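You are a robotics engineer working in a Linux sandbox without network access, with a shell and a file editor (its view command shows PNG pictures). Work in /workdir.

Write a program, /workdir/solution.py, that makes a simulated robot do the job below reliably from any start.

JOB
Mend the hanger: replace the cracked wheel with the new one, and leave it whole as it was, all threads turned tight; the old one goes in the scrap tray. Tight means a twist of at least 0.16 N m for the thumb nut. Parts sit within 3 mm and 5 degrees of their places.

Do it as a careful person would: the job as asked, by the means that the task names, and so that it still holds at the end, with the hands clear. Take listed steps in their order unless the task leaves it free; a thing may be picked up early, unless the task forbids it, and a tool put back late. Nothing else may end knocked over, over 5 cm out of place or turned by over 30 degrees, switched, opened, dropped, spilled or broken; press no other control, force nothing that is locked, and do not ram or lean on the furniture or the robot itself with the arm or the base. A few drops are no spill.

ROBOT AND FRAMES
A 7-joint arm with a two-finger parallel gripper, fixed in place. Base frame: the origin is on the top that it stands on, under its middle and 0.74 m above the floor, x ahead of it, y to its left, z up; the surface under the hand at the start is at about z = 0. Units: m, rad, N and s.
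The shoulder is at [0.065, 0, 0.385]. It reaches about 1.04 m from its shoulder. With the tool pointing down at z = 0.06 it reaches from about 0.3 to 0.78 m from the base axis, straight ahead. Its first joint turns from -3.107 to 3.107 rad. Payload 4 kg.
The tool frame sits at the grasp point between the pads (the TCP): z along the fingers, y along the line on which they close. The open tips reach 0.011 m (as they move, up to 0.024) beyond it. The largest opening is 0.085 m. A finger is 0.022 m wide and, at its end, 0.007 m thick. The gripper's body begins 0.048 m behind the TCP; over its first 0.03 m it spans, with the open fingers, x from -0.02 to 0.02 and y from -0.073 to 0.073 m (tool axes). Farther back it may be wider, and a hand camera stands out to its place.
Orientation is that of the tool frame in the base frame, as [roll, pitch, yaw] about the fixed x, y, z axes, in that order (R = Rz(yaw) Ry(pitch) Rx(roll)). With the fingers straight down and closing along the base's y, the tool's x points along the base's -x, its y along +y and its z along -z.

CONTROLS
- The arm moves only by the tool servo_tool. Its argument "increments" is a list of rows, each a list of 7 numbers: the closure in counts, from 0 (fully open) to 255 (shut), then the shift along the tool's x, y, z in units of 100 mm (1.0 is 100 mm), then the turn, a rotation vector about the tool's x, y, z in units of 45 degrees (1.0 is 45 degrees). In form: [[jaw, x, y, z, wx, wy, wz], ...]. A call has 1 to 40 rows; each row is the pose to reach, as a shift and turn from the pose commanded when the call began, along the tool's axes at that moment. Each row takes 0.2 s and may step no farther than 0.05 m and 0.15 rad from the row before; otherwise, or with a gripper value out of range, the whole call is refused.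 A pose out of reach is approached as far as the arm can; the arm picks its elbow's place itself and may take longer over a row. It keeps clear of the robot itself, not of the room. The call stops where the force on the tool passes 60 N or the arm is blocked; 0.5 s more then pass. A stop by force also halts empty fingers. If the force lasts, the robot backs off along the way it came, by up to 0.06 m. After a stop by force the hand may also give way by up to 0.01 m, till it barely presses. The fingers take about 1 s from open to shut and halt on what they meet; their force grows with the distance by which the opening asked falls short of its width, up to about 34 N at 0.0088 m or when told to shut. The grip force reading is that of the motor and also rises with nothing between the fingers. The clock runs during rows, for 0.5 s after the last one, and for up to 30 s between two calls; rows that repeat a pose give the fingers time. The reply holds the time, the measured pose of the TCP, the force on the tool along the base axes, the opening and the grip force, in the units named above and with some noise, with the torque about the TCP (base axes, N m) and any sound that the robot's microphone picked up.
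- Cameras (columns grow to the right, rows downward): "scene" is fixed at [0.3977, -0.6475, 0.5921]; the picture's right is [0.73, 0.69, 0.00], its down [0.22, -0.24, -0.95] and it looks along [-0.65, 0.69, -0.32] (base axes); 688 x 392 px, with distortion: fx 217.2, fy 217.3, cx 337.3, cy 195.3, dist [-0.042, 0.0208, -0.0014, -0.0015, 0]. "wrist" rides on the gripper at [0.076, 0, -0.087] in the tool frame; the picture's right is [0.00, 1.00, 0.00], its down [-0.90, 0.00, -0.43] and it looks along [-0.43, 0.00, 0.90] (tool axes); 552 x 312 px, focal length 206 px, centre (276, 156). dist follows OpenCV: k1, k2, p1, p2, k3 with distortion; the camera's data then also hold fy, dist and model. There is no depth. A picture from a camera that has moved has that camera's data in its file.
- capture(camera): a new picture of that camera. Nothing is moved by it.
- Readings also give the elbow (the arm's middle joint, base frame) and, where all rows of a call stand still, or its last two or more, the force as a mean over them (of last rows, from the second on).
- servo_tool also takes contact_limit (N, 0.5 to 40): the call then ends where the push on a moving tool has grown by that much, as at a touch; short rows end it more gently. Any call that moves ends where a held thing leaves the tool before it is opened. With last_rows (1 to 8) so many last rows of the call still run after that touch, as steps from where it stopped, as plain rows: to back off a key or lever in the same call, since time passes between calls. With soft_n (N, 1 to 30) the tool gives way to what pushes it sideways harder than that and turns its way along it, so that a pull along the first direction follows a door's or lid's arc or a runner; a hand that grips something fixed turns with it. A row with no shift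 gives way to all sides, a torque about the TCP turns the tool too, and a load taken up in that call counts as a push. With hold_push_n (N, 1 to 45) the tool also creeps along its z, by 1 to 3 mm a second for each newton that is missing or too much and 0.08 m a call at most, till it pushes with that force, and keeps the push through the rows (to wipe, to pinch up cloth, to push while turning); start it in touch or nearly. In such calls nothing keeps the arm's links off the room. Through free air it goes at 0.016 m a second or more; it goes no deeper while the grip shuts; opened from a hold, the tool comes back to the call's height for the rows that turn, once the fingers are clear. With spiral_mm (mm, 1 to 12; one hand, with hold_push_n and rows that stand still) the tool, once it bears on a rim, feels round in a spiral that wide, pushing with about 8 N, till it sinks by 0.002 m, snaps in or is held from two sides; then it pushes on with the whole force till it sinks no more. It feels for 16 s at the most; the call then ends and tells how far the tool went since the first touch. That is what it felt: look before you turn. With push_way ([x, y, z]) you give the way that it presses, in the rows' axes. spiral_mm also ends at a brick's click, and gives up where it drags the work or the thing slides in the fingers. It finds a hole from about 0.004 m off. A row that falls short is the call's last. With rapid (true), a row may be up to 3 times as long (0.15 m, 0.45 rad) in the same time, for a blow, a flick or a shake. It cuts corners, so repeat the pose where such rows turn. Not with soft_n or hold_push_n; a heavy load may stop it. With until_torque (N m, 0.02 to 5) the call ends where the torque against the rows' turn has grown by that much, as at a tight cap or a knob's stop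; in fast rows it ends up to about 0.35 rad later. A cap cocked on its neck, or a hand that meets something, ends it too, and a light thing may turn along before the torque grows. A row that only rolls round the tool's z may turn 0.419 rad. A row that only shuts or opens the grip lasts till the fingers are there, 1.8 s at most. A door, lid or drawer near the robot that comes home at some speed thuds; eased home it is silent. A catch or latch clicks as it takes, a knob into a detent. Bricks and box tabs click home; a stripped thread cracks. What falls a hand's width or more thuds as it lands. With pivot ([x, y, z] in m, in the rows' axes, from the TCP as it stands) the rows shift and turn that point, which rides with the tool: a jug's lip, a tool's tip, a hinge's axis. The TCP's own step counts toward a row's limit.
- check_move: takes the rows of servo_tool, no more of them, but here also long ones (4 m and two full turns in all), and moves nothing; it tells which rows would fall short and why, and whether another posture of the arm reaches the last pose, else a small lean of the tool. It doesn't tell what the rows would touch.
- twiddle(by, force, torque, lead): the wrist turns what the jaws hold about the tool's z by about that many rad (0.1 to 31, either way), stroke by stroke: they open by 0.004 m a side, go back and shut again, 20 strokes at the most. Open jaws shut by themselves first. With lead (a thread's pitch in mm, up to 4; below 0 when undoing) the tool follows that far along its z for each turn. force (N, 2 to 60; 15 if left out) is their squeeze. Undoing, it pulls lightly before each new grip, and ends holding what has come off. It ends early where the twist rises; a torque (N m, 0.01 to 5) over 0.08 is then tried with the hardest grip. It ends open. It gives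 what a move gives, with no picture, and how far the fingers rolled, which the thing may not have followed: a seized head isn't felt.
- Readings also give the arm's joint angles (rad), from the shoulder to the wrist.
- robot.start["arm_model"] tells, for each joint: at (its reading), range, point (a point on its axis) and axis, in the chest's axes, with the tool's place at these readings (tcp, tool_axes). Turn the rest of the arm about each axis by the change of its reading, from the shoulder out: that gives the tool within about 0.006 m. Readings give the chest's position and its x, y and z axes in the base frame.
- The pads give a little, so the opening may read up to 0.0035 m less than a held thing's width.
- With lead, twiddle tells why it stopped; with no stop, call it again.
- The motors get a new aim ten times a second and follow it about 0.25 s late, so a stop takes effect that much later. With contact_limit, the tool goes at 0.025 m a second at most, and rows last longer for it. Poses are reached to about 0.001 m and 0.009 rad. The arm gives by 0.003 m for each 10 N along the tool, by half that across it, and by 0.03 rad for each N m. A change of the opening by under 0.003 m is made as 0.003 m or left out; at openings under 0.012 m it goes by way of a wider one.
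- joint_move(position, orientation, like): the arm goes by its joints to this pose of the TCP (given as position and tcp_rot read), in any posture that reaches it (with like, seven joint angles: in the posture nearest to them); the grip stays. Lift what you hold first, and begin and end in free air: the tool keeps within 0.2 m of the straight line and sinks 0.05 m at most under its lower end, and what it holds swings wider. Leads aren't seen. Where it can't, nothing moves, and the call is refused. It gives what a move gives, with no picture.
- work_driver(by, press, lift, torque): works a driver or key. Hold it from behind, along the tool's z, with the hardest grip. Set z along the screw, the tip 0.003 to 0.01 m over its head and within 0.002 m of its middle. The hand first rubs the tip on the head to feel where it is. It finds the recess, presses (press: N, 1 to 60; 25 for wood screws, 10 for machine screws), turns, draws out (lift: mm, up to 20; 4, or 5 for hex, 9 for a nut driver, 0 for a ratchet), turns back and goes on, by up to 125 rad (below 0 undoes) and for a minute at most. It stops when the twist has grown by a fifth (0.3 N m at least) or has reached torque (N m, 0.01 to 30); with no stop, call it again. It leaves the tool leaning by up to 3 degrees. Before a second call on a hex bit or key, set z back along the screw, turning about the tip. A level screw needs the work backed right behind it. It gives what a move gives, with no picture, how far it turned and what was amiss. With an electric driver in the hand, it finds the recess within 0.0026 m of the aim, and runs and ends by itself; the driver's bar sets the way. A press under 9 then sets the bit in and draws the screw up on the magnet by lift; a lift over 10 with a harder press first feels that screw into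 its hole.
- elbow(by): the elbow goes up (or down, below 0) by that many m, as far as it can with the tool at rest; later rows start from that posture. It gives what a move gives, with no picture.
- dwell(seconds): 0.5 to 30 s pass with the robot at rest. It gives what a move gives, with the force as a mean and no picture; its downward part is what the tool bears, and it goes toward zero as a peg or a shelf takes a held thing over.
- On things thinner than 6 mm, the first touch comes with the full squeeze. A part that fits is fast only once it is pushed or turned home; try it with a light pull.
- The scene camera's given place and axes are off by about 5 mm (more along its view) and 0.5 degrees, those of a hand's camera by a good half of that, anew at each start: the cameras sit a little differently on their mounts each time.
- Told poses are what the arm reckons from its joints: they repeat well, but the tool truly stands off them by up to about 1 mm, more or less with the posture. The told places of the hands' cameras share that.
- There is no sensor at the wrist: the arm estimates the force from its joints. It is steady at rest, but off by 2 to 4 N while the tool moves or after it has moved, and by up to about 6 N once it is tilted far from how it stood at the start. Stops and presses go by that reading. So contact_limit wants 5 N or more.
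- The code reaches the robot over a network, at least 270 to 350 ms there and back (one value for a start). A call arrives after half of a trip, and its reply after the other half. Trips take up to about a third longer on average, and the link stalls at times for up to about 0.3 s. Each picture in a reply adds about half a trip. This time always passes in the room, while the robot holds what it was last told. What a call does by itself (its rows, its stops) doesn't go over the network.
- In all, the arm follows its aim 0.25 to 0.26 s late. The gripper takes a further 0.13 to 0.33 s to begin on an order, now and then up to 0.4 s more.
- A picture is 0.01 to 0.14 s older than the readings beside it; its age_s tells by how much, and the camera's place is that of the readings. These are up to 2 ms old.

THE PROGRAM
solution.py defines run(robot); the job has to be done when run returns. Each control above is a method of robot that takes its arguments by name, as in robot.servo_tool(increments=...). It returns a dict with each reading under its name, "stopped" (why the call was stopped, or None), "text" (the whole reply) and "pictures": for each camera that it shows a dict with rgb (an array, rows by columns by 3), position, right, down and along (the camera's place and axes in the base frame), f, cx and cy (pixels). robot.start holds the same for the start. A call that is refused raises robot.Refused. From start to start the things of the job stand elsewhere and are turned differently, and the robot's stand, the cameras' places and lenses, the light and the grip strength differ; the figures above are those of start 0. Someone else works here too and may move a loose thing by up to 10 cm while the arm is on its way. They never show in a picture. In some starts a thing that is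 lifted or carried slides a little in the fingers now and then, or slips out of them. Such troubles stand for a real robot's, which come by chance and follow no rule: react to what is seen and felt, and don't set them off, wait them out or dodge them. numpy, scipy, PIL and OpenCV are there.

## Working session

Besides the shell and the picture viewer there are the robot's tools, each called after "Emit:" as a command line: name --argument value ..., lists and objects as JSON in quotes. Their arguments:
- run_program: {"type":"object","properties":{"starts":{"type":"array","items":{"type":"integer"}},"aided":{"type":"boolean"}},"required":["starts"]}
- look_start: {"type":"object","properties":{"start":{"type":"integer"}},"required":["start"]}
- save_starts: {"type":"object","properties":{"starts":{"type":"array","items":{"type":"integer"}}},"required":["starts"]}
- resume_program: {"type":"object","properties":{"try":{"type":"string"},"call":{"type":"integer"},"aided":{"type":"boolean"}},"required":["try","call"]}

Start 0 reads:
time_s: 0.0
position: [0.0713, 0.4543, 0.3397]
tcp_rot: [3.141, 0.0, 3.14]
wrist_force: [0.0, 0.0, 0.0]
wrist_torque: [0.0, 0.0, 0.0]
grip_width: 0.0853
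gripper_force: 0.1
joint angles: [1.478, 0.407, -0.096, 1.567, 0.04, 1.169, 1.559]
elbow: [0.0809, 0.1652, 0.7721]
chest position: [-0.0001, -0.0001, 0.3847]
chest axes: [[1.0, -0.0004, 0.0], [0.0004, 1.0, 0.0], [0.0, 0.0, 1.0]]
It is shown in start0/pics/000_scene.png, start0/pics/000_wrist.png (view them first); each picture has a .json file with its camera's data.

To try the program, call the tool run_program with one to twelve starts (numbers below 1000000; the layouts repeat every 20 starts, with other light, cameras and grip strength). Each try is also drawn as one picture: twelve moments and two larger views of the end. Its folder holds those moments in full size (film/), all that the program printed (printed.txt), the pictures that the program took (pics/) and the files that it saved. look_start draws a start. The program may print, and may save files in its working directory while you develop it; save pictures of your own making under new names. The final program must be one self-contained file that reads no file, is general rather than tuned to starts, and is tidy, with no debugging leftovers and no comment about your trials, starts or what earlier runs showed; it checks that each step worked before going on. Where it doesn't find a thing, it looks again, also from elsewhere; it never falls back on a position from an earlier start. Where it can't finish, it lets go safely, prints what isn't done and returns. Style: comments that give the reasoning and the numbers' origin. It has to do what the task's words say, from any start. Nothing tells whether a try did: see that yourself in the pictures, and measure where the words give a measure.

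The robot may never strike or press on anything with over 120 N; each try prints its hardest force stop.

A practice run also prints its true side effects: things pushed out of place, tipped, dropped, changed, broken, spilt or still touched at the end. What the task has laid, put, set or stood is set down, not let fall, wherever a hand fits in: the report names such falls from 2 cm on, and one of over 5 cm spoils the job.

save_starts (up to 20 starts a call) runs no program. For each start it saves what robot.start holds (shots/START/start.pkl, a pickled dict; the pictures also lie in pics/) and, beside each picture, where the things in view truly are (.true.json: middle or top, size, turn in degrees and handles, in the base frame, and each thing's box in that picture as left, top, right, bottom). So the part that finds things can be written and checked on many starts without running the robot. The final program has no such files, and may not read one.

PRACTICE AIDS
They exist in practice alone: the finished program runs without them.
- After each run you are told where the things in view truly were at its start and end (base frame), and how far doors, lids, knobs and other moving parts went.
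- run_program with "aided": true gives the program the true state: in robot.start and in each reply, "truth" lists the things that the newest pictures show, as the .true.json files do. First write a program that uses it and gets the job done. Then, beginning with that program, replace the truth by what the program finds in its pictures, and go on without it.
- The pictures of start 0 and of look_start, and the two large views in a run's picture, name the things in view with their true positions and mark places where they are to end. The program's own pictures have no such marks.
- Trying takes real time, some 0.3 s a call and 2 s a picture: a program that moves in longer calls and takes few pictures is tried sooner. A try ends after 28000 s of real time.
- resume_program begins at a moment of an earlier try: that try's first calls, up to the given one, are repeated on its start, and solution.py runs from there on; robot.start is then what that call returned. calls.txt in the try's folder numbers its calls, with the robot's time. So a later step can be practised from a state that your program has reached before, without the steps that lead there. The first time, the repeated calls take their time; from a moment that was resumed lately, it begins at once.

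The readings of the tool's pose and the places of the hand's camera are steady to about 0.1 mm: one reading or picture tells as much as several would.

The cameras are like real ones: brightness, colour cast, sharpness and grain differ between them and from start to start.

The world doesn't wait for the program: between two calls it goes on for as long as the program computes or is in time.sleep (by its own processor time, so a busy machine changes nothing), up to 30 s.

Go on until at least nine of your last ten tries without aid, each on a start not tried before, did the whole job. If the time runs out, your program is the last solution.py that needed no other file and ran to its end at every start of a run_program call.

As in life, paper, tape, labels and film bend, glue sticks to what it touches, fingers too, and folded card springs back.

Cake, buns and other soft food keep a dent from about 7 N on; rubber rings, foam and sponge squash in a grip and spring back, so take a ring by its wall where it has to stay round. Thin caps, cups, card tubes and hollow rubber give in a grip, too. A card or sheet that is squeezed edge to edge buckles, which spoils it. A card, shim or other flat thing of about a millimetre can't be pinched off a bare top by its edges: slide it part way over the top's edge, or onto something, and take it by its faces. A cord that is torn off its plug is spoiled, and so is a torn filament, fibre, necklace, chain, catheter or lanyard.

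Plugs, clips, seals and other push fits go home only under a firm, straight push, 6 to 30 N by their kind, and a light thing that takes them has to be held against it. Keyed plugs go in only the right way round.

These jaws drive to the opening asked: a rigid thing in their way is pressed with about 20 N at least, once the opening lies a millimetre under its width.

```bash
cd /workdir; ls -laR . | head -50; cat start0/pics/*.json; nproc; free -g; python3 -c "import cv2, scipy, numpy; print(cv2.__version__, scipy.__version__, numpy.__version__)"
```

```text
.:
total 16
drwxr-xr-x  4 agent agent 4096 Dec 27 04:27 .
drwxr-xr-x 22 root  root  4096 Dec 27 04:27 ..
drwxr-xr-x  2 agent agent 4096 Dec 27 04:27 pics
drwxr-xr-x  3 agent agent 4096 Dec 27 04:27 start0

./pics:
total 8
drwxr-xr-x 2 agent agent 4096 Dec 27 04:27 .
drwxr-xr-x 4 agent agent 4096 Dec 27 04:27 ..

./start0:
total 12
drwxr-xr-x 3 agent agent 4096 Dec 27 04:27 .
drwxr-xr-x 4 agent agent 4096 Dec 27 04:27 ..
drwxr-xr-x 2 agent agent 4096 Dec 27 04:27 pics

./start0/pics:
total 636
drwxr-xr-x 2 agent agent   4096 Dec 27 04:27 .
drwxr-xr-x 3 agent agent   4096 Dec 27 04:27 ..
-rw-r--r-- 1 agent agent    277 Jan  1  1970 000_scene.json
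-rw-r--r-- 1 agent agent 408389 Jan  1  1970 000_scene.png
-rw-r--r-- 1 agent agent    197 Jan  1  1970 000_wrist.json
-rw-r--r-- 1 agent agent 223512 Jan  1  1970 000_wrist.png
{"position": [0.3977, -0.6475, 0.5921], "right": [0.7273, 0.6863, 0.0], "down": [0.2223, -0.2356, -0.9461], "along": [-0.6493, 0.6881, -0.3239], "f": 217.2, "cx": 337.3, "cy": 195.3, "fy": 217.3, "dist": [-0.042, 0.0208, -0.0014, -0.0015, 0], "model": "radial", "age_s": 0.113}{"position": [-0.0051, 0.4546, 0.4258], "right": [0.0018, 1.0, 0.0005], "down": [0.9028, -0.0018, 0.4301], "along": [0.4301, -0.0003, -0.9028], "f": 206.4, "cx": 276.0, "cy": 156.0, "age_s": 0.015}2
               total        used        free      shared  buff/cache   available
Mem:               3           0           3           0           0           3
Swap:              0           0           0
4.12.0 1.16.1 2.3.5
```

View /workdir/start0/pics/000_scene.png

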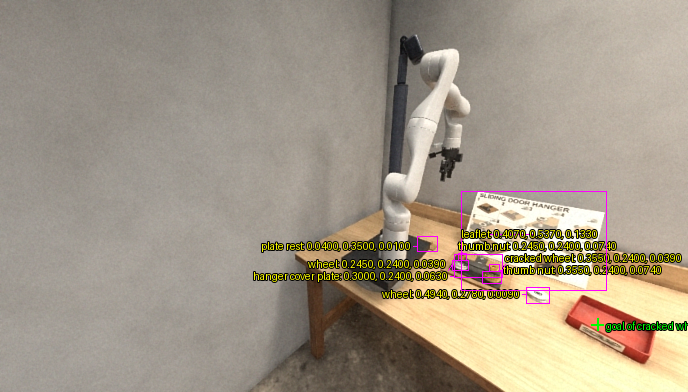

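View /workdir/start0/pics/000_wrist.png

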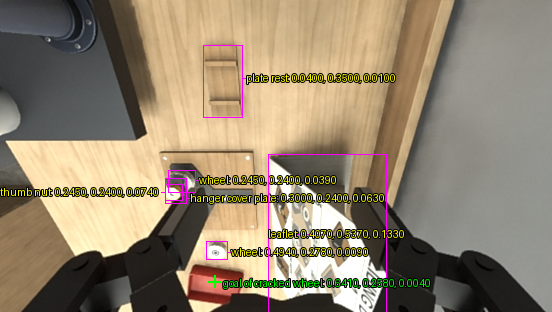

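Emit:
save_starts --starts '[0,1,2,3,4,5,6,7,8,9,10,11,12,13,14,15,16,17,18,19]'

```text
shots/0: start.pkl, pics/000_scene.true.json, pics/000_wrist.true.json
shots/1: start.pkl, pics/000_scene.true.json, pics/000_wrist.true.json
shots/2: start.pkl, pics/000_scene.true.json, pics/000_wrist.true.json
shots/3: start.pkl, pics/000_scene.true.json, pics/000_wrist.true.json
shots/4: start.pkl, pics/000_scene.true.json, pics/000_wrist.true.json
shots/5: start.pkl, pics/000_scene.true.json, pics/000_wrist.true.json
shots/6: start.pkl, pics/000_scene.true.json, pics/000_wrist.true.json
shots/7: start.pkl, pics/000_scene.true.json, pics/000_wrist.true.json
shots/8: start.pkl, pics/000_scene.true.json, pics/000_wrist.true.json
shots/9: start.pkl, pics/000_scene.true.json, pics/000_wrist.true.json
shots/10: start.pkl, pics/000_scene.true.json, pics/000_wrist.true.json
shots/11: start.pkl, pics/000_scene.true.json, pics/000_wrist.true.json
shots/12: start.pkl, pics/000_scene.true.json, pics/000_wrist.true.json
shots/13: start.pkl, pics/000_scene.true.json, pics/000_wrist.true.json
shots/14: start.pkl, pics/000_scene.true.json, pics/000_wrist.true.json
shots/15: start.pkl, pics/000_scene.true.json, pics/000_wrist.true.json
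shots/16: start.pkl, pics/000_scene.true.json, pics/000_wrist.true.json
shots/17: start.pkl, pics/000_scene.true.json, pics/000_wrist.true.json
shots/18: start.pkl, pics/000_scene.true.json, pics/000_wrist.true.json
shots/19: start.pkl, pics/000_scene.true.json, pics/000_wrist.true.json
```

Emit:
look_start --start 1

```text
time_s: 0.0
position: [0.4356, 0.3247, 0.3145]
tcp_rot: [-3.141, 0.0, -3.141]
wrist_force: [0.0, 0.0, 0.0]
wrist_torque: [0.0, 0.0, 0.0]
grip_width: 0.0851
gripper_force: 0.0
joint angles: [0.595, 0.529, -0.185, 1.459, 0.101, 1.162, 2.346]
elbow: [0.238, 0.114, 0.7489]
chest position: [-0.0, -0.0001, 0.3847]
chest axes: [[1.0, -0.0004, 0.0], [0.0004, 1.0, 0.0], [0.0, 0.0, 1.0]]
pictures: runs/002_start1/pics/000_scene.png, runs/002_start1/pics/000_wrist.png
```

```bash
cd /workdir; ls -R shots/0 runs; cat shots/0/pics/*.true.json; python3 -c "
import pickle
s=pickle.load(open('shots/0/start.pkl','rb'))
for k,v in s.items():
    if k=='pictures':
        for c,p in v.items(): print(c,{a:(b.shape if a=='rgb' else b) for a,b in p.items()})
    else: print(k,v)
"
```

```text
runs:
002_start1

runs/002_start1:
pics

runs/002_start1/pics:
000_scene.json
000_scene.png
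000_wrist.json
000_wrist.png

shots/0:
pics
start.pkl

shots/0/pics:
000_scene.json
000_scene.png
000_scene.true.json
000_wrist.json
000_wrist.png
000_wrist.true.json
{"time_s": 0.0, "things": [{"name": "wheel", "centre": [0.245, 0.24, 0.039], "size": [0.055, 0.055, 0.018], "yaw": 0.0, "tilt": 0, "foot_top_z": [0.03, 0.048], "box": [452, 260, 468, 270]}, {"name": "wheel", "centre": [0.494, 0.278, 0.009], "size": [0.055, 0.055, 0.018], "yaw": -136.0, "tilt": 0, "foot_top_z": [0.0, 0.018], "box": [526, 287, 549, 303]}, {"name": "hanger cover plate", "centre": [0.3, 0.24, 0.063], "size": [0.16, 0.036, 0.005], "yaw": 0.0, "tilt": 0, "foot_top_z": [0.06, 0.065], "box": [454, 254, 502, 277]}, {"name": "thumb nut", "centre": [0.245, 0.24, 0.074], "size": [0.029, 0.029, 0.016], "yaw": 0.0, "tilt": 0, "foot_top_z": [0.066, 0.082], "box": [458, 253, 466, 260]}, {"name": "thumb nut", "centre": [0.355, 0.24, 0.074], "size": [0.029, 0.029, 0.016], "yaw": 0.0, "tilt": 0, "foot_top_z": [0.066, 0.082], "box": [489, 264, 499, 271]}, {"name": "cracked wheel", "centre": [0.355, 0.24, 0.039], "size": [0.055, 0.055, 0.018], "yaw": 0.0, "tilt": 0, "foot_top_z": [0.03, 0.048], "box": [482, 271, 501, 283]}, {"name": "scrap", "top": [0.641, 0.258, 0.004], "size": [0.124, 0.154], "yaw": -15.0}, {"name": "plate rest", "centre": [0.04, 0.35, 0.01], "size": [0.13, 0.06, 0.02], "yaw": 0.0, "tilt": 0, "foot_top_z": [0.0, 0.02], "box": [417, 236, 437, 251]}, {"name": "leaflet", "centre": [0.407, 0.537, 0.133], "size": [0.42, 0.193, 0.265], "yaw": 2.0, "tilt": 0, "foot_top_z": [0.0, 0.265], "box": [461, 191, 606, 290]}]}{"time_s": 0.0, "things": [{"name": "wheel", "centre": [0.245, 0.24, 0.039], "size": [0.055, 0.055, 0.018], "yaw": 0.0, "tilt": 0, "foot_top_z": [0.03, 0.048], "box": [168, 170, 195, 192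]}, {"name": "wheel", "centre": [0.494, 0.278, 0.009], "size": [0.055, 0.055, 0.018], "yaw": -136.0, "tilt": 0, "foot_top_z": [0.0, 0.018], "box": [206, 241, 227, 259]}, {"name": "hanger cover plate", "centre": [0.3, 0.24, 0.063], "size": [0.16, 0.036, 0.005], "yaw": 0.0, "tilt": 0, "foot_top_z": [0.06, 0.065], "box": [165, 178, 186, 203]}, {"name": "thumb nut", "centre": [0.245, 0.24, 0.074], "size": [0.029, 0.029, 0.016], "yaw": 0.0, "tilt": 0, "foot_top_z": [0.066, 0.082], "box": [165, 184, 182, 200]}, {"name": "thumb nut", "centre": [0.355, 0.24, 0.074], "size": [0.029, 0.029, 0.016], "yaw": 0.0, "tilt": 0, "foot_top_z": [0.066, 0.082]}, {"name": "cracked wheel", "centre": [0.355, 0.24, 0.039], "size": [0.055, 0.055, 0.018], "yaw": 0.0, "tilt": 0, "foot_top_z": [0.03, 0.048]}, {"name": "scrap", "top": [0.641, 0.258, 0.004], "size": [0.124, 0.154], "yaw": -15.0}, {"name": "plate rest", "centre": [0.04, 0.35, 0.01], "size": [0.13, 0.06, 0.02], "yaw": 0.0, "tilt": 0, "foot_top_z": [0.0, 0.02], "box": [203, 45, 242, 117]}, {"name": "leaflet", "centre": [0.407, 0.537, 0.133], "size": [0.42, 0.193, 0.265], "yaw": 2.0, "tilt": 0, "foot_top_z": [0.0, 0.265], "box": [268, 154, 386, 312]}]}stopped None
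text time_s: 0.0
position: [0.0713, 0.4543, 0.3397]
tcp_rot: [3.141, 0.0, 3.14]
wrist_force: [0.0, 0.0, 0.0]
wrist_torque: [0.0, 0.0, 0.0]
grip_width: 0.0853
gripper_force: 0.1
joint angles: [1.478, 0.407, -0.096, 1.567, 0.04, 1.169, 1.559]
elbow: [0.0809, 0.1652, 0.7721]
chest position: [-0.0001, -0.0001, 0.3847]
chest axes: [[1.0, -0.0004, 0.0], [0.0004, 1.0, 0.0], [0.0, 0.0, 1.0]]
time_s 0.0
position [0.0713, 0.4543, 0.3397]
tcp_rot [3.141, 0.0, 3.14]
wrist_force [0.0, 0.0, 0.0]
wrist_torque [0.0, 0.0, 0.0]
grip_width 0.0853
gripper_force 0.1
joint angles [1.478, 0.407, -0.096, 1.567, 0.04, 1.169, 1.559]
elbow [0.0809, 0.1652, 0.7721]
chest position [-0.0001, -0.0001, 0.3847]
chest axes [[1.0, -0.0004, 0.0], [0.0004, 1.0, 0.0], [0.0, 0.0, 1.0]]
scene {'position': array([ 0.3977, -0.6475,  0.5921]), 'right': array([0.7273, 0.6863, 0.    ]), 'down': array([ 0.2223, -0.2356, -0.9461]), 'along': array([-0.6493,  0.6881, -0.3239]), 'f': 217.2, 'cx': 337.3, 'cy': 195.3, 'fy': 217.3, 'dist': array([-0.042 ,  0.0208, -0.0014, -0.0015,  0.    ]), 'model': 'radial', 'age_s': 0.113, 'rgb': (392, 688, 3)}
wrist {'position': array([-0.0051,  0.4546,  0.4258]), 'right': array([1.8e-03, 1.0e+00, 5.0e-04]), 'down': array([ 0.9028, -0.0018,  0.4301]), 'along': array([ 4.301e-01, -3.000e-04, -9.028e-01]), 'f': 206.4, 'cx': 276.0, 'cy': 156.0, 'age_s': 0.015, 'rgb': (312, 552, 3)}
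arm_model {'at': [1.47777, 0.40684, -0.09547, 1.56661, 0.04102, 1.16955, 1.55875], 'range': [[-3.05433, 3.05433], [-2.19911, 2.19911], [-3.05433, 3.05433], [0.03491, 2.53073], [-3.05433, 3.05433], [-2.04204, 2.04204], [-3.05433, 3.05433]], 'point': [[0.06, 0.0, -0.1283], [0.0654, -0.0005, 0.0], [0.0794, 0.0818, 0.1933], [0.0808, 0.1647, 0.3867], [0.0724, 0.3566, 0.3057], [0.0712, 0.4542, 0.2643], [0.071, 0.4543, 0.0969]], 'axis': [[0.0, 0.0, 1.0], [-0.9957, 0.093, 0.0], [-0.0368, -0.3939, -0.9184], [-0.9993, 0.0053, 0.0377], [0.0098, -0.9208, 0.39], [-0.9999, -0.0106, 0.0], [0.0, -0.0005, 1.0]], 'slides': [False, False, False, False, False, False, False], 'tcp': [0.071, 0.4543, -0.0452], 'tool_axes': [[-1.0, 0.0014, 0.0], [0.0014, 1.0, 0.0005], [0.0, 0.0005, -1.0]]}
```

View /workdir/runs/002_start1/pics/000_scene.png

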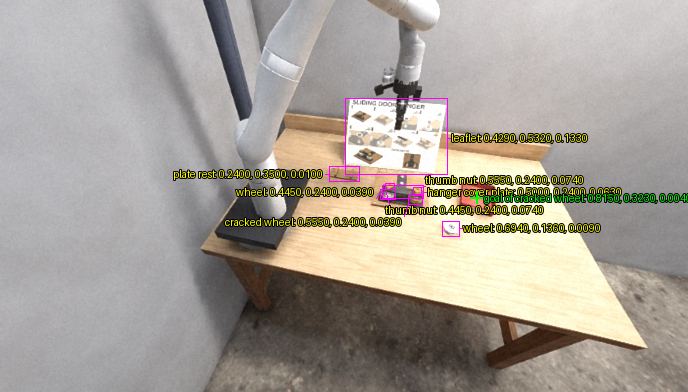

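View /workdir/runs/002_start1/pics/000_wrist.png

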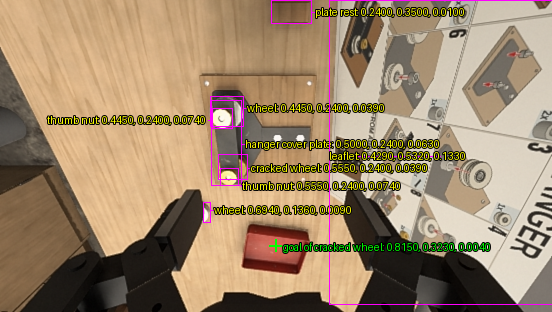

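```bash
cd /workdir; cat > tab.py <<'E'
import json,pickle,numpy as np,cv2
for i in range(20):
    s=pickle.load(open(f'shots/{i}/start.pkl','rb'))
    th={}
    L=[]
    for c in('scene','wrist'):
        for t in json.load(open(f'shots/{i}/pics/000_{c}.true.json'))['things']:
            key=(t['name'],tuple(t.get('centre',t.get('top'))))
            if key not in th: th[key]=t
    print('---',i,s['position'],s['tcp_rot'],s['joint angles'],'chest',s['chest position'], 'f',s['pictures']['wrist']['f'],s['pictures']['wrist']['rgb'].shape, s['pictures']['wrist'].get('dist'),'scene',s['pictures']['scene']['position'],s['pictures']['scene']['f'],s['pictures']['scene']['rgb'].shape,s['pictures']['scene'].get('model'))
    for k,t in th.items(): print('   ',k,t['size'],t['yaw'])
E
python3 tab.py
```

```text
--- 0 [0.0713, 0.4543, 0.3397] [3.141, 0.0, 3.14] [1.478, 0.407, -0.096, 1.567, 0.04, 1.169, 1.559] chest [-0.0001, -0.0001, 0.3847] f 206.4 (312, 552, 3) None scene [ 0.3977 -0.6475  0.5921] 217.2 (392, 688, 3) radial
    ('wheel', (0.245, 0.24, 0.039)) [0.055, 0.055, 0.018] 0.0
    ('wheel', (0.494, 0.278, 0.009)) [0.055, 0.055, 0.018] -136.0
    ('hanger cover plate', (0.3, 0.24, 0.063)) [0.16, 0.036, 0.005] 0.0
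    ('thumb nut', (0.245, 0.24, 0.074)) [0.029, 0.029, 0.016] 0.0
    ('thumb nut', (0.355, 0.24, 0.074)) [0.029, 0.029, 0.016] 0.0
    ('cracked wheel', (0.355, 0.24, 0.039)) [0.055, 0.055, 0.018] 0.0
    ('scrap', (0.641, 0.258, 0.004)) [0.124, 0.154] -15.0
    ('plate rest', (0.04, 0.35, 0.01)) [0.13, 0.06, 0.02] 0.0
    ('leaflet', (0.407, 0.537, 0.133)) [0.42, 0.193, 0.265] 2.0
--- 1 [0.4356, 0.3247, 0.3145] [-3.141, 0.0, -3.141] [0.595, 0.529, -0.185, 1.459, 0.101, 1.162, 2.346] chest [-0.0, -0.0001, 0.3847] f 206.4 (312, 552, 3) None scene [ 0.3995 -0.4976  0.7507] 246.8 (392, 688, 3) radial
    ('wheel', (0.445, 0.24, 0.039)) [0.055, 0.055, 0.018] 0.0
    ('wheel', (0.694, 0.136, 0.009)) [0.055, 0.055, 0.018] -18.0
    ('hanger cover plate', (0.5, 0.24, 0.063)) [0.16, 0.036, 0.005] 0.0
    ('thumb nut', (0.445, 0.24, 0.074)) [0.029, 0.029, 0.016] 0.0
    ('thumb nut', (0.555, 0.24, 0.074)) [0.029, 0.029, 0.016] 0.0
    ('cracked wheel', (0.555, 0.24, 0.039)) [0.055, 0.055, 0.018] 0.0
    ('scrap', (0.815, 0.323, 0.004)) [0.124, 0.154] -11.0
    ('leaflet', (0.429, 0.532, 0.133)) [0.42, 0.193, 0.265] 4.0
    ('plate rest', (0.24, 0.35, 0.01)) [0.13, 0.06, 0.02] 0.0
--- 2 [0.4814, 0.2529, 0.3657] [3.14, 0.0, 3.141] [0.307, 0.496, -0.375, 1.372, 0.182, 1.306, 2.452] chest [0.0002, 0.0001, 0.3847] f 206.4 (312, 552, 3) None scene [ 0.4005 -0.6466  0.5922] 307.2 (392, 688, 3) radial
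    ('wheel', (0.395, 0.09, 0.039)) [0.055, 0.055, 0.018] 0.0
    ('wheel', (0.673, 0.175, 0.009)) [0.055, 0.055, 0.018] 144.0
    ('hanger cover plate', (0.45, 0.09, 0.063)) [0.16, 0.036, 0.005] 0.0
    ('thumb nut', (0.395, 0.09, 0.074)) [0.029, 0.029, 0.016] 0.0
    ('thumb nut', (0.505, 0.09, 0.074)) [0.029, 0.029, 0.016] 0.0
    ('cracked wheel', (0.505, 0.09, 0.039)) [0.055, 0.055, 0.018] 0.0
    ('scrap', (0.701, 0.003, 0.004)) [0.124, 0.154] -20.0
    ('leaflet', (0.468, 0.374, 0.133)) [0.42, 0.193, 0.265] 2.0
--- 3 [0.4084, 0.1916, 0.3395] [3.141, 0.0, 3.14] [0.028, 0.347, -0.634, 1.738, 0.225, 1.129, 2.412] chest [0.0001, -0.0001, 0.3848] f 206.4 (312, 552, 3) None scene [ 0.2217 -0.6479  0.751 ] 305.2 (392, 688, 3) radial
    ('wheel', (0.395, 0.29, 0.039)) [0.055, 0.055, 0.018] 0.0
    ('wheel', (0.674, 0.304, 0.009)) [0.055, 0.055, 0.018] 47.0
    ('hanger cover plate', (0.45, 0.29, 0.063)) [0.16, 0.036, 0.005] 0.0
    ('thumb nut', (0.395, 0.29, 0.074)) [0.029, 0.029, 0.016] 0.0
    ('thumb nut', (0.505, 0.29, 0.074)) [0.029, 0.029, 0.016] 0.0
    ('cracked wheel', (0.505, 0.29, 0.039)) [0.055, 0.055, 0.018] 0.0
    ('scrap', (0.805, 0.369, 0.004)) [0.124, 0.154] -4.0
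    ('plate rest', (0.19, 0.4, 0.01)) [0.13, 0.06, 0.02] 0.0
--- 4 [0.5121, -0.1637, 0.3599] [-3.142, 0.0, -3.141] [0.126, 0.511, 0.766, 1.454, -0.358, 1.319, -2.477] chest [0.0002, -0.0, 0.3848] f 206.4 (312, 552, 3) None scene [ 0.2202 -0.6468  0.5916] 320.2 (392, 688, 3) radial
    ('wheel', (0.345, 0.14, 0.039)) [0.055, 0.055, 0.018] 0.0
    ('wheel', (0.642, 0.021, 0.009)) [0.055, 0.055, 0.018] -148.0
    ('hanger cover plate', (0.4, 0.14, 0.063)) [0.16, 0.036, 0.005] 0.0
    ('thumb nut', (0.345, 0.14, 0.074)) [0.029, 0.029, 0.016] 0.0
    ('thumb nut', (0.455, 0.14, 0.074)) [0.029, 0.029, 0.016] 0.0
    ('cracked wheel', (0.455, 0.14, 0.039)) [0.055, 0.055, 0.018] 0.0
    ('scrap', (0.656, 0.209, 0.004)) [0.124, 0.154] -17.0
--- 5 [0.4921, -0.2301, 0.3461] [-3.141, 0.0, 3.14] [-0.164, 0.501, 0.522, 1.443, -0.255, 1.264, -2.431] chest [0.0001, 0.0001, 0.3848] f 206.4 (312, 552, 3) None scene [ 0.22   -0.6472  0.751 ] 250.5 (392, 688, 3) radial
    ('wheel', (0.395, 0.14, 0.039)) [0.055, 0.055, 0.018] 0.0
    ('wheel', (0.604, 0.132, 0.009)) [0.055, 0.055, 0.018] -23.0
    ('hanger cover plate', (0.45, 0.14, 0.063)) [0.16, 0.036, 0.005] 0.0
    ('thumb nut', (0.395, 0.14, 0.074)) [0.029, 0.029, 0.016] 0.0
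    ('thumb nut', (0.505, 0.14, 0.074)) [0.029, 0.029, 0.016] 0.0
    ('cracked wheel', (0.505, 0.14, 0.039)) [0.055, 0.055, 0.018] 0.0
    ('scrap', (0.761, 0.172, 0.004)) [0.124, 0.154] 39.0
--- 6 [0.4067, 0.2266, 0.2748] [3.141, 0.0, 3.14] [0.271, 0.436, -0.421, 1.805, 0.213, 0.944, 2.356] chest [0.0002, 0.0001, 0.3847] f 206.4 (312, 552, 3) None scene [ 0.2217 -0.648   0.5908] 271.8 (392, 688, 3) radial
    ('wheel', (0.445, 0.19, 0.039)) [0.055, 0.055, 0.018] 0.0
    ('wheel', (0.612, 0.046, 0.009)) [0.055, 0.055, 0.018] 126.0
    ('hanger cover plate', (0.5, 0.19, 0.063)) [0.16, 0.036, 0.005] 0.0
    ('thumb nut', (0.445, 0.19, 0.074)) [0.029, 0.029, 0.016] 0.0
    ('thumb nut', (0.555, 0.19, 0.074)) [0.029, 0.029, 0.016] 0.0
    ('cracked wheel', (0.555, 0.19, 0.039)) [0.055, 0.055, 0.018] 0.0
    ('scrap', (0.808, 0.236, 0.004)) [0.124, 0.154] 137.0
    ('plate rest', (0.24, 0.3, 0.01)) [0.13, 0.06, 0.02] 0.0
    ('leaflet', (0.544, 0.472, 0.133)) [0.42, 0.193, 0.265] 5.0
--- 7 [0.5152, 0.0671, 0.3632] [-3.141, 0.001, 3.14] [-0.529, 0.691, -1.229, 1.475, 0.653, 1.429, 2.426] chest [-0.0, 0.0001, 0.3847] f 206.4 (312, 552, 3) None scene [ 0.3987 -0.6482  0.7505] 298.9 (392, 688, 3) radial
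    ('wheel', (0.395, 0.14, 0.039)) [0.055, 0.055, 0.018] 0.0
    ('wheel', (0.635, 0.181, 0.009)) [0.055, 0.055, 0.018] -122.0
    ('hanger cover plate', (0.45, 0.14, 0.063)) [0.16, 0.036, 0.005] 0.0
    ('thumb nut', (0.395, 0.14, 0.074)) [0.029, 0.029, 0.016] 0.0
    ('thumb nut', (0.505, 0.14, 0.074)) [0.029, 0.029, 0.016] 0.0
    ('cracked wheel', (0.505, 0.14, 0.039)) [0.055, 0.055, 0.018] 0.0
    ('scrap', (0.767, 0.159, 0.004)) [0.124, 0.154] -8.0
    ('scrap tray', (0.767, 0.159, 0.018)) [0.13, 0.16, 0.035] -8.0
--- 8 [0.5423, 0.0327, 0.2774] [3.14, 0.002, 3.14] [-0.522, 0.78, -1.058, 1.553, 0.709, 1.229, 2.485] chest [0.0, -0.0001, 0.3847] f 206.4 (312, 552, 3) None scene [ 0.2193 -0.6469  0.5918] 269.6 (392, 688, 3) radial
    ('wheel', (0.295, 0.24, 0.039)) [0.055, 0.055, 0.018] 0.0
    ('wheel', (0.541, 0.161, 0.009)) [0.055, 0.055, 0.018] -53.0
    ('hanger cover plate', (0.35, 0.24, 0.063)) [0.16, 0.036, 0.005] 0.0
    ('thumb nut', (0.295, 0.24, 0.074)) [0.029, 0.029, 0.016] 0.0
    ('thumb nut', (0.405, 0.24, 0.074)) [0.029, 0.029, 0.016] 0.0
    ('cracked wheel', (0.405, 0.24, 0.039)) [0.055, 0.055, 0.018] 0.0
    ('scrap', (0.598, 0.315, 0.004)) [0.124, 0.154] 177.0
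    ('scrap tray', (0.598, 0.315, 0.018)) [0.13, 0.16, 0.035] 177.0
--- 9 [0.4246, 0.1019, 0.3734] [3.14, 0.002, 3.141] [-0.389, 0.309, -0.857, 1.717, 0.246, 1.225, 2.613] chest [-0.0001, -0.0, 0.3848] f 206.4 (312, 552, 3) None scene [ 0.0532 -0.649   0.7522] 231.3 (392, 688, 3) radial
    ('wheel', (0.345, 0.14, 0.039)) [0.055, 0.055, 0.018] 0.0
    ('wheel', (0.591, 0.025, 0.009)) [0.055, 0.055, 0.018] -179.0
    ('hanger cover plate', (0.4, 0.14, 0.063)) [0.16, 0.036, 0.005] 0.0
    ('thumb nut', (0.345, 0.14, 0.074)) [0.029, 0.029, 0.016] 0.0
    ('thumb nut', (0.455, 0.14, 0.074)) [0.029, 0.029, 0.016] 0.0
    ('cracked wheel', (0.455, 0.14, 0.039)) [0.055, 0.055, 0.018] 0.0
    ('scrap', (0.643, 0.213, 0.004)) [0.124, 0.154] -85.0
    ('scrap tray', (0.643, 0.213, 0.018)) [0.13, 0.16, 0.035] -85.0
    ('leaflet', (0.443, 0.444, 0.133)) [0.42, 0.193, 0.265] -8.0
--- 10 [0.526, -0.1084, 0.2913] [3.142, 0.0, -3.142] [0.26, 0.588, 0.782, 1.592, -0.443, 1.147, -2.517] chest [-0.0, 0.0, 0.3849] f 206.4 (312, 552, 3) None scene [ 0.2222 -0.6482  0.5911] 297.2 (392, 688, 3) radial
    ('steel spacer', (0.245, 0.19, 0.054)) [0.022, 0.022, 0.012] 0.0
    ('wheel', (0.245, 0.19, 0.039)) [0.055, 0.055, 0.018] 0.0
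    ('wheel', (0.478, 0.069, 0.009)) [0.055, 0.055, 0.018] 66.0
    ('hanger cover plate', (0.3, 0.19, 0.063)) [0.16, 0.036, 0.005] 0.0
    ('thumb nut', (0.245, 0.19, 0.074)) [0.029, 0.029, 0.016] 0.0
    ('thumb nut', (0.355, 0.19, 0.074)) [0.029, 0.029, 0.016] 0.0
    ('cracked wheel', (0.355, 0.19, 0.039)) [0.055, 0.055, 0.018] 0.0
    ('scrap', (0.597, 0.282, 0.004)) [0.124, 0.154] 121.0
--- 11 [0.3792, 0.3724, 0.2913] [-3.142, 0.002, 3.141] [0.77, 0.536, -0.143, 1.525, 0.082, 1.084, 2.211] chest [-0.0, -0.0001, 0.3848] f 206.4 (312, 552, 3) None scene [ 0.3996 -0.6466  0.5924] 272.1 (392, 688, 3) radial
    ('wheel', (0.395, 0.19, 0.039)) [0.055, 0.055, 0.018] 0.0
    ('wheel', (0.591, 0.034, 0.009)) [0.055, 0.055, 0.018] 13.0
    ('hanger cover plate', (0.45, 0.19, 0.063)) [0.16, 0.036, 0.005] 0.0
    ('thumb nut', (0.395, 0.19, 0.074)) [0.029, 0.029, 0.016] 0.0
    ('thumb nut', (0.505, 0.19, 0.074)) [0.029, 0.029, 0.016] 0.0
    ('cracked wheel', (0.505, 0.19, 0.039)) [0.055, 0.055, 0.018] 0.0
    ('scrap', (0.722, 0.127, 0.004)) [0.124, 0.154] 13.0
    ('leaflet', (0.548, 0.47, 0.133)) [0.42, 0.193, 0.265] -4.0
    ('plate rest', (0.19, 0.3, 0.01)) [0.13, 0.06, 0.02] 0.0
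--- 12 [0.3009, 0.3481, 0.3426] [-3.141, 0.0, 3.141] [0.887, 0.337, -0.101, 1.663, 0.037, 1.143, 2.142] chest [-0.0001, -0.0, 0.385] f 206.4 (312, 552, 3) None scene [ 0.4012 -0.6472  0.5913] 262.9 (392, 688, 3) radial
    ('wheel', (0.295, 0.29, 0.039)) [0.055, 0.055, 0.018] 0.0
    ('wheel', (0.482, 0.194, 0.009)) [0.055, 0.055, 0.018] -100.0
    ('hanger cover plate', (0.35, 0.29, 0.063)) [0.16, 0.036, 0.005] 0.0
    ('thumb nut', (0.295, 0.29, 0.074)) [0.029, 0.029, 0.016] 0.0
    ('thumb nut', (0.405, 0.29, 0.074)) [0.029, 0.029, 0.016] 0.0
    ('cracked wheel', (0.405, 0.29, 0.039)) [0.055, 0.055, 0.018] 0.0
    ('scrap', (0.549, 0.388, 0.004)) [0.124, 0.154] 0.0
    ('leaflet', (0.358, 0.6, 0.133)) [0.42, 0.193, 0.265] 2.0
    ('plate rest', (0.09, 0.4, 0.01)) [0.13, 0.06, 0.02] 0.0
    ('scrap tray', (0.549, 0.388, 0.018)) [0.13, 0.16, 0.035] 0.0
--- 13 [0.4831, -0.0267, 0.3649] [-3.142, 0.002, 3.139] [-0.859, 0.82, -1.56, 1.59, 0.822, 1.548, 2.421] chest [-0.0, 0.0, 0.3849] f 206.4 (312, 552, 3) None scene [ 0.2224 -0.6492  0.7508] 268.4 (392, 688, 3) radial
    ('wheel', (0.445, 0.24, 0.039)) [0.055, 0.055, 0.018] 0.0
    ('wheel', (0.716, 0.11, 0.009)) [0.055, 0.055, 0.018] 174.0
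    ('hanger cover plate', (0.5, 0.24, 0.063)) [0.16, 0.036, 0.005] 0.0
    ('thumb nut', (0.445, 0.24, 0.074)) [0.029, 0.029, 0.016] 0.0
    ('thumb nut', (0.555, 0.24, 0.074)) [0.029, 0.029, 0.016] 0.0
    ('cracked wheel', (0.555, 0.24, 0.039)) [0.055, 0.055, 0.018] 0.0
    ('scrap', (0.845, 0.312, 0.004)) [0.124, 0.154] -29.0
--- 14 [0.3602, 0.4073, 0.2837] [-3.141, 0.0, 3.14] [0.824, 0.581, -0.178, 1.478, 0.11, 1.093, 2.117] chest [-0.0001, 0.0001, 0.3846] f 206.4 (312, 552, 3) None scene [ 0.4023 -0.6473  0.5927] 265.5 (392, 688, 3) radial
    ('steel spacer', (0.345, 0.19, 0.054)) [0.022, 0.022, 0.012] 0.0
    ('wheel', (0.345, 0.19, 0.039)) [0.055, 0.055, 0.018] 0.0
    ('wheel', (0.604, 0.134, 0.009)) [0.055, 0.055, 0.018] 63.0
    ('hanger cover plate', (0.4, 0.19, 0.063)) [0.16, 0.036, 0.005] 0.0
    ('thumb nut', (0.345, 0.19, 0.074)) [0.029, 0.029, 0.016] 0.0
    ('thumb nut', (0.455, 0.19, 0.074)) [0.029, 0.029, 0.016] 0.0
    ('cracked wheel', (0.455, 0.19, 0.039)) [0.055, 0.055, 0.018] 0.0
    ('scrap', (0.709, 0.344, 0.004)) [0.124, 0.154] 28.0
    ('leaflet', (0.371, 0.503, 0.133)) [0.42, 0.193, 0.265] -2.0
    ('plate rest', (0.14, 0.3, 0.01)) [0.13, 0.06, 0.02] 0.0
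    ('scrap tray', (0.709, 0.344, 0.018)) [0.13, 0.16, 0.035] 28.0
--- 15 [0.4814, 0.2533, 0.3098] [3.14, 0.002, 3.14] [0.258, 0.557, -0.452, 1.482, 0.255, 1.159, 2.388] chest [-0.0001, 0.0001, 0.3847] f 206.4 (312, 552, 3) None scene [ 0.2209 -0.4979  0.7505] 301.7 (392, 688, 3) radial
    ('wheel', (0.445, 0.19, 0.039)) [0.055, 0.055, 0.018] 0.0
    ('wheel', (0.675, 0.221, 0.009)) [0.055, 0.055, 0.018] 163.0
    ('hanger cover plate', (0.5, 0.19, 0.063)) [0.16, 0.036, 0.005] 0.0
    ('thumb nut', (0.445, 0.19, 0.074)) [0.029, 0.029, 0.016] 0.0
    ('thumb nut', (0.555, 0.19, 0.074)) [0.029, 0.029, 0.016] 0.0
    ('cracked wheel', (0.555, 0.19, 0.039)) [0.055, 0.055, 0.018] 0.0
    ('scrap', (0.843, 0.285, 0.004)) [0.124, 0.154] 25.0
    ('leaflet', (0.51, 0.498, 0.133)) [0.42, 0.193, 0.265] 6.0
    ('plate rest', (0.24, 0.3, 0.01)) [0.13, 0.06, 0.02] 0.0
--- 16 [0.5088, -0.1448, 0.303] [3.14, -0.002, 3.14] [0.185, 0.559, 0.789, 1.595, -0.422, 1.166, -2.447] chest [0.0, -0.0001, 0.3849] f 206.4 (312, 552, 3) None scene [0.222  0.4981 0.591 ] 290.4 (392, 688, 3) radial
    ('wheel', (0.345, 0.19, 0.039)) [0.055, 0.055, 0.018] 0.0
    ('wheel', (0.468, 0.067, 0.009)) [0.055, 0.055, 0.018] 83.0
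    ('hanger cover plate', (0.4, 0.19, 0.063)) [0.16, 0.036, 0.005] 0.0
    ('thumb nut', (0.345, 0.19, 0.074)) [0.029, 0.029, 0.016] 0.0
    ('thumb nut', (0.455, 0.19, 0.074)) [0.029, 0.029, 0.016] 0.0
    ('cracked wheel', (0.455, 0.19, 0.039)) [0.055, 0.055, 0.018] 0.0
    ('scrap', (0.638, 0.198, 0.004)) [0.124, 0.154] -8.0
--- 17 [0.3127, 0.3372, 0.368] [-3.142, 0.0, 3.14] [0.867, 0.307, -0.077, 1.616, 0.024, 1.218, 2.192] chest [-0.0, 0.0001, 0.3847] f 206.4 (312, 552, 3) None scene [ 0.0577 -0.6438  0.5903] 276.1 (392, 688, 3) radial
    ('wheel', (0.345, 0.29, 0.039)) [0.055, 0.055, 0.018] 0.0
    ('wheel', (0.397, 0.108, 0.009)) [0.055, 0.055, 0.018] 30.0
    ('hanger cover plate', (0.4, 0.29, 0.063)) [0.16, 0.036, 0.005] 0.0
    ('thumb nut', (0.345, 0.29, 0.074)) [0.029, 0.029, 0.016] 0.0
    ('thumb nut', (0.455, 0.29, 0.074)) [0.029, 0.029, 0.016] 0.0
    ('cracked wheel', (0.455, 0.29, 0.039)) [0.055, 0.055, 0.018] 0.0
    ('scrap', (0.64, 0.327, 0.004)) [0.124, 0.154] 13.0
    ('leaflet', (0.383, 0.587, 0.133)) [0.42, 0.193, 0.265] 3.0
    ('plate rest', (0.14, 0.4, 0.01)) [0.13, 0.06, 0.02] 0.0
--- 18 [0.3379, 0.3669, 0.334] [3.141, 0.0, 3.141] [0.843, 0.426, -0.112, 1.557, 0.051, 1.161, 2.176] chest [0.0001, 0.0001, 0.3847] f 206.4 (312, 552, 3) None scene [ 0.2184 -0.6469  0.5927] 217.2 (392, 688, 3) radial
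    ('wheel', (0.295, 0.14, 0.039)) [0.055, 0.055, 0.018] 0.0
    ('wheel', (0.58, 0.105, 0.009)) [0.055, 0.055, 0.018] 175.0
    ('hanger cover plate', (0.35, 0.14, 0.063)) [0.16, 0.036, 0.005] 0.0
    ('thumb nut', (0.295, 0.14, 0.074)) [0.029, 0.029, 0.016] 0.0
    ('thumb nut', (0.405, 0.14, 0.074)) [0.029, 0.029, 0.016] 0.0
    ('cracked wheel', (0.405, 0.14, 0.039)) [0.055, 0.055, 0.018] 0.0
    ('scrap', (0.7, 0.215, 0.004)) [0.124, 0.154] -2.0
    ('leaflet', (0.245, 0.419, 0.133)) [0.42, 0.193, 0.265] 6.0
    ('plate rest', (0.09, 0.25, 0.01)) [0.13, 0.06, 0.02] 0.0
--- 19 [0.5571, 0.0282, 0.325] [3.141, 0.002, 3.142] [-0.536, 0.791, -1.157, 1.415, 0.723, 1.395, 2.513] chest [-0.0002, 0.0, 0.3848] f 206.4 (312, 552, 3) None scene [ 0.0498 -0.6472  0.5911] 254.0 (392, 688, 3) radial
    ('wheel', (0.445, 0.19, 0.039)) [0.055, 0.055, 0.018] 0.0
    ('wheel', (0.806, 0.131, 0.009)) [0.055, 0.055, 0.018] 49.0
    ('hanger cover plate', (0.5, 0.19, 0.063)) [0.16, 0.036, 0.005] 0.0
    ('thumb nut', (0.445, 0.19, 0.074)) [0.029, 0.029, 0.016] 0.0
    ('thumb nut', (0.555, 0.19, 0.074)) [0.029, 0.029, 0.016] 0.0
    ('cracked wheel', (0.555, 0.19, 0.039)) [0.055, 0.055, 0.018] 0.0
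    ('scrap', (0.75, 0.271, 0.004)) [0.124, 0.154] -3.0
    ('scrap tray', (0.75, 0.271, 0.018)) [0.13, 0.16, 0.035] -3.0
```

```bash
cd /workdir; mkdir -p view; python3 -c "
import pickle,numpy as np,cv2
for c,sz in(('wrist',(552,312)),('scene',(552,312))):
  for h in range(2):
    ims=[]
    for i in range(h*10,h*10+10):
        s=pickle.load(open(f'shots/{i}/start.pkl','rb'))
        im=cv2.resize(s['pictures'][c]['rgb'][:,:,::-1],sz).copy()
        cv2.putText(im,str(i),(5,20),0,0.7,(0,255,0),2)
        ims.append(im)
    ims+= [ims[0]*0]*2
    cv2.imwrite(f'view/{c}{h}.png',np.vstack([np.hstack(ims[r*3:r*3+3]) for r in range(4)]))
"
```

```text
(no output)
```

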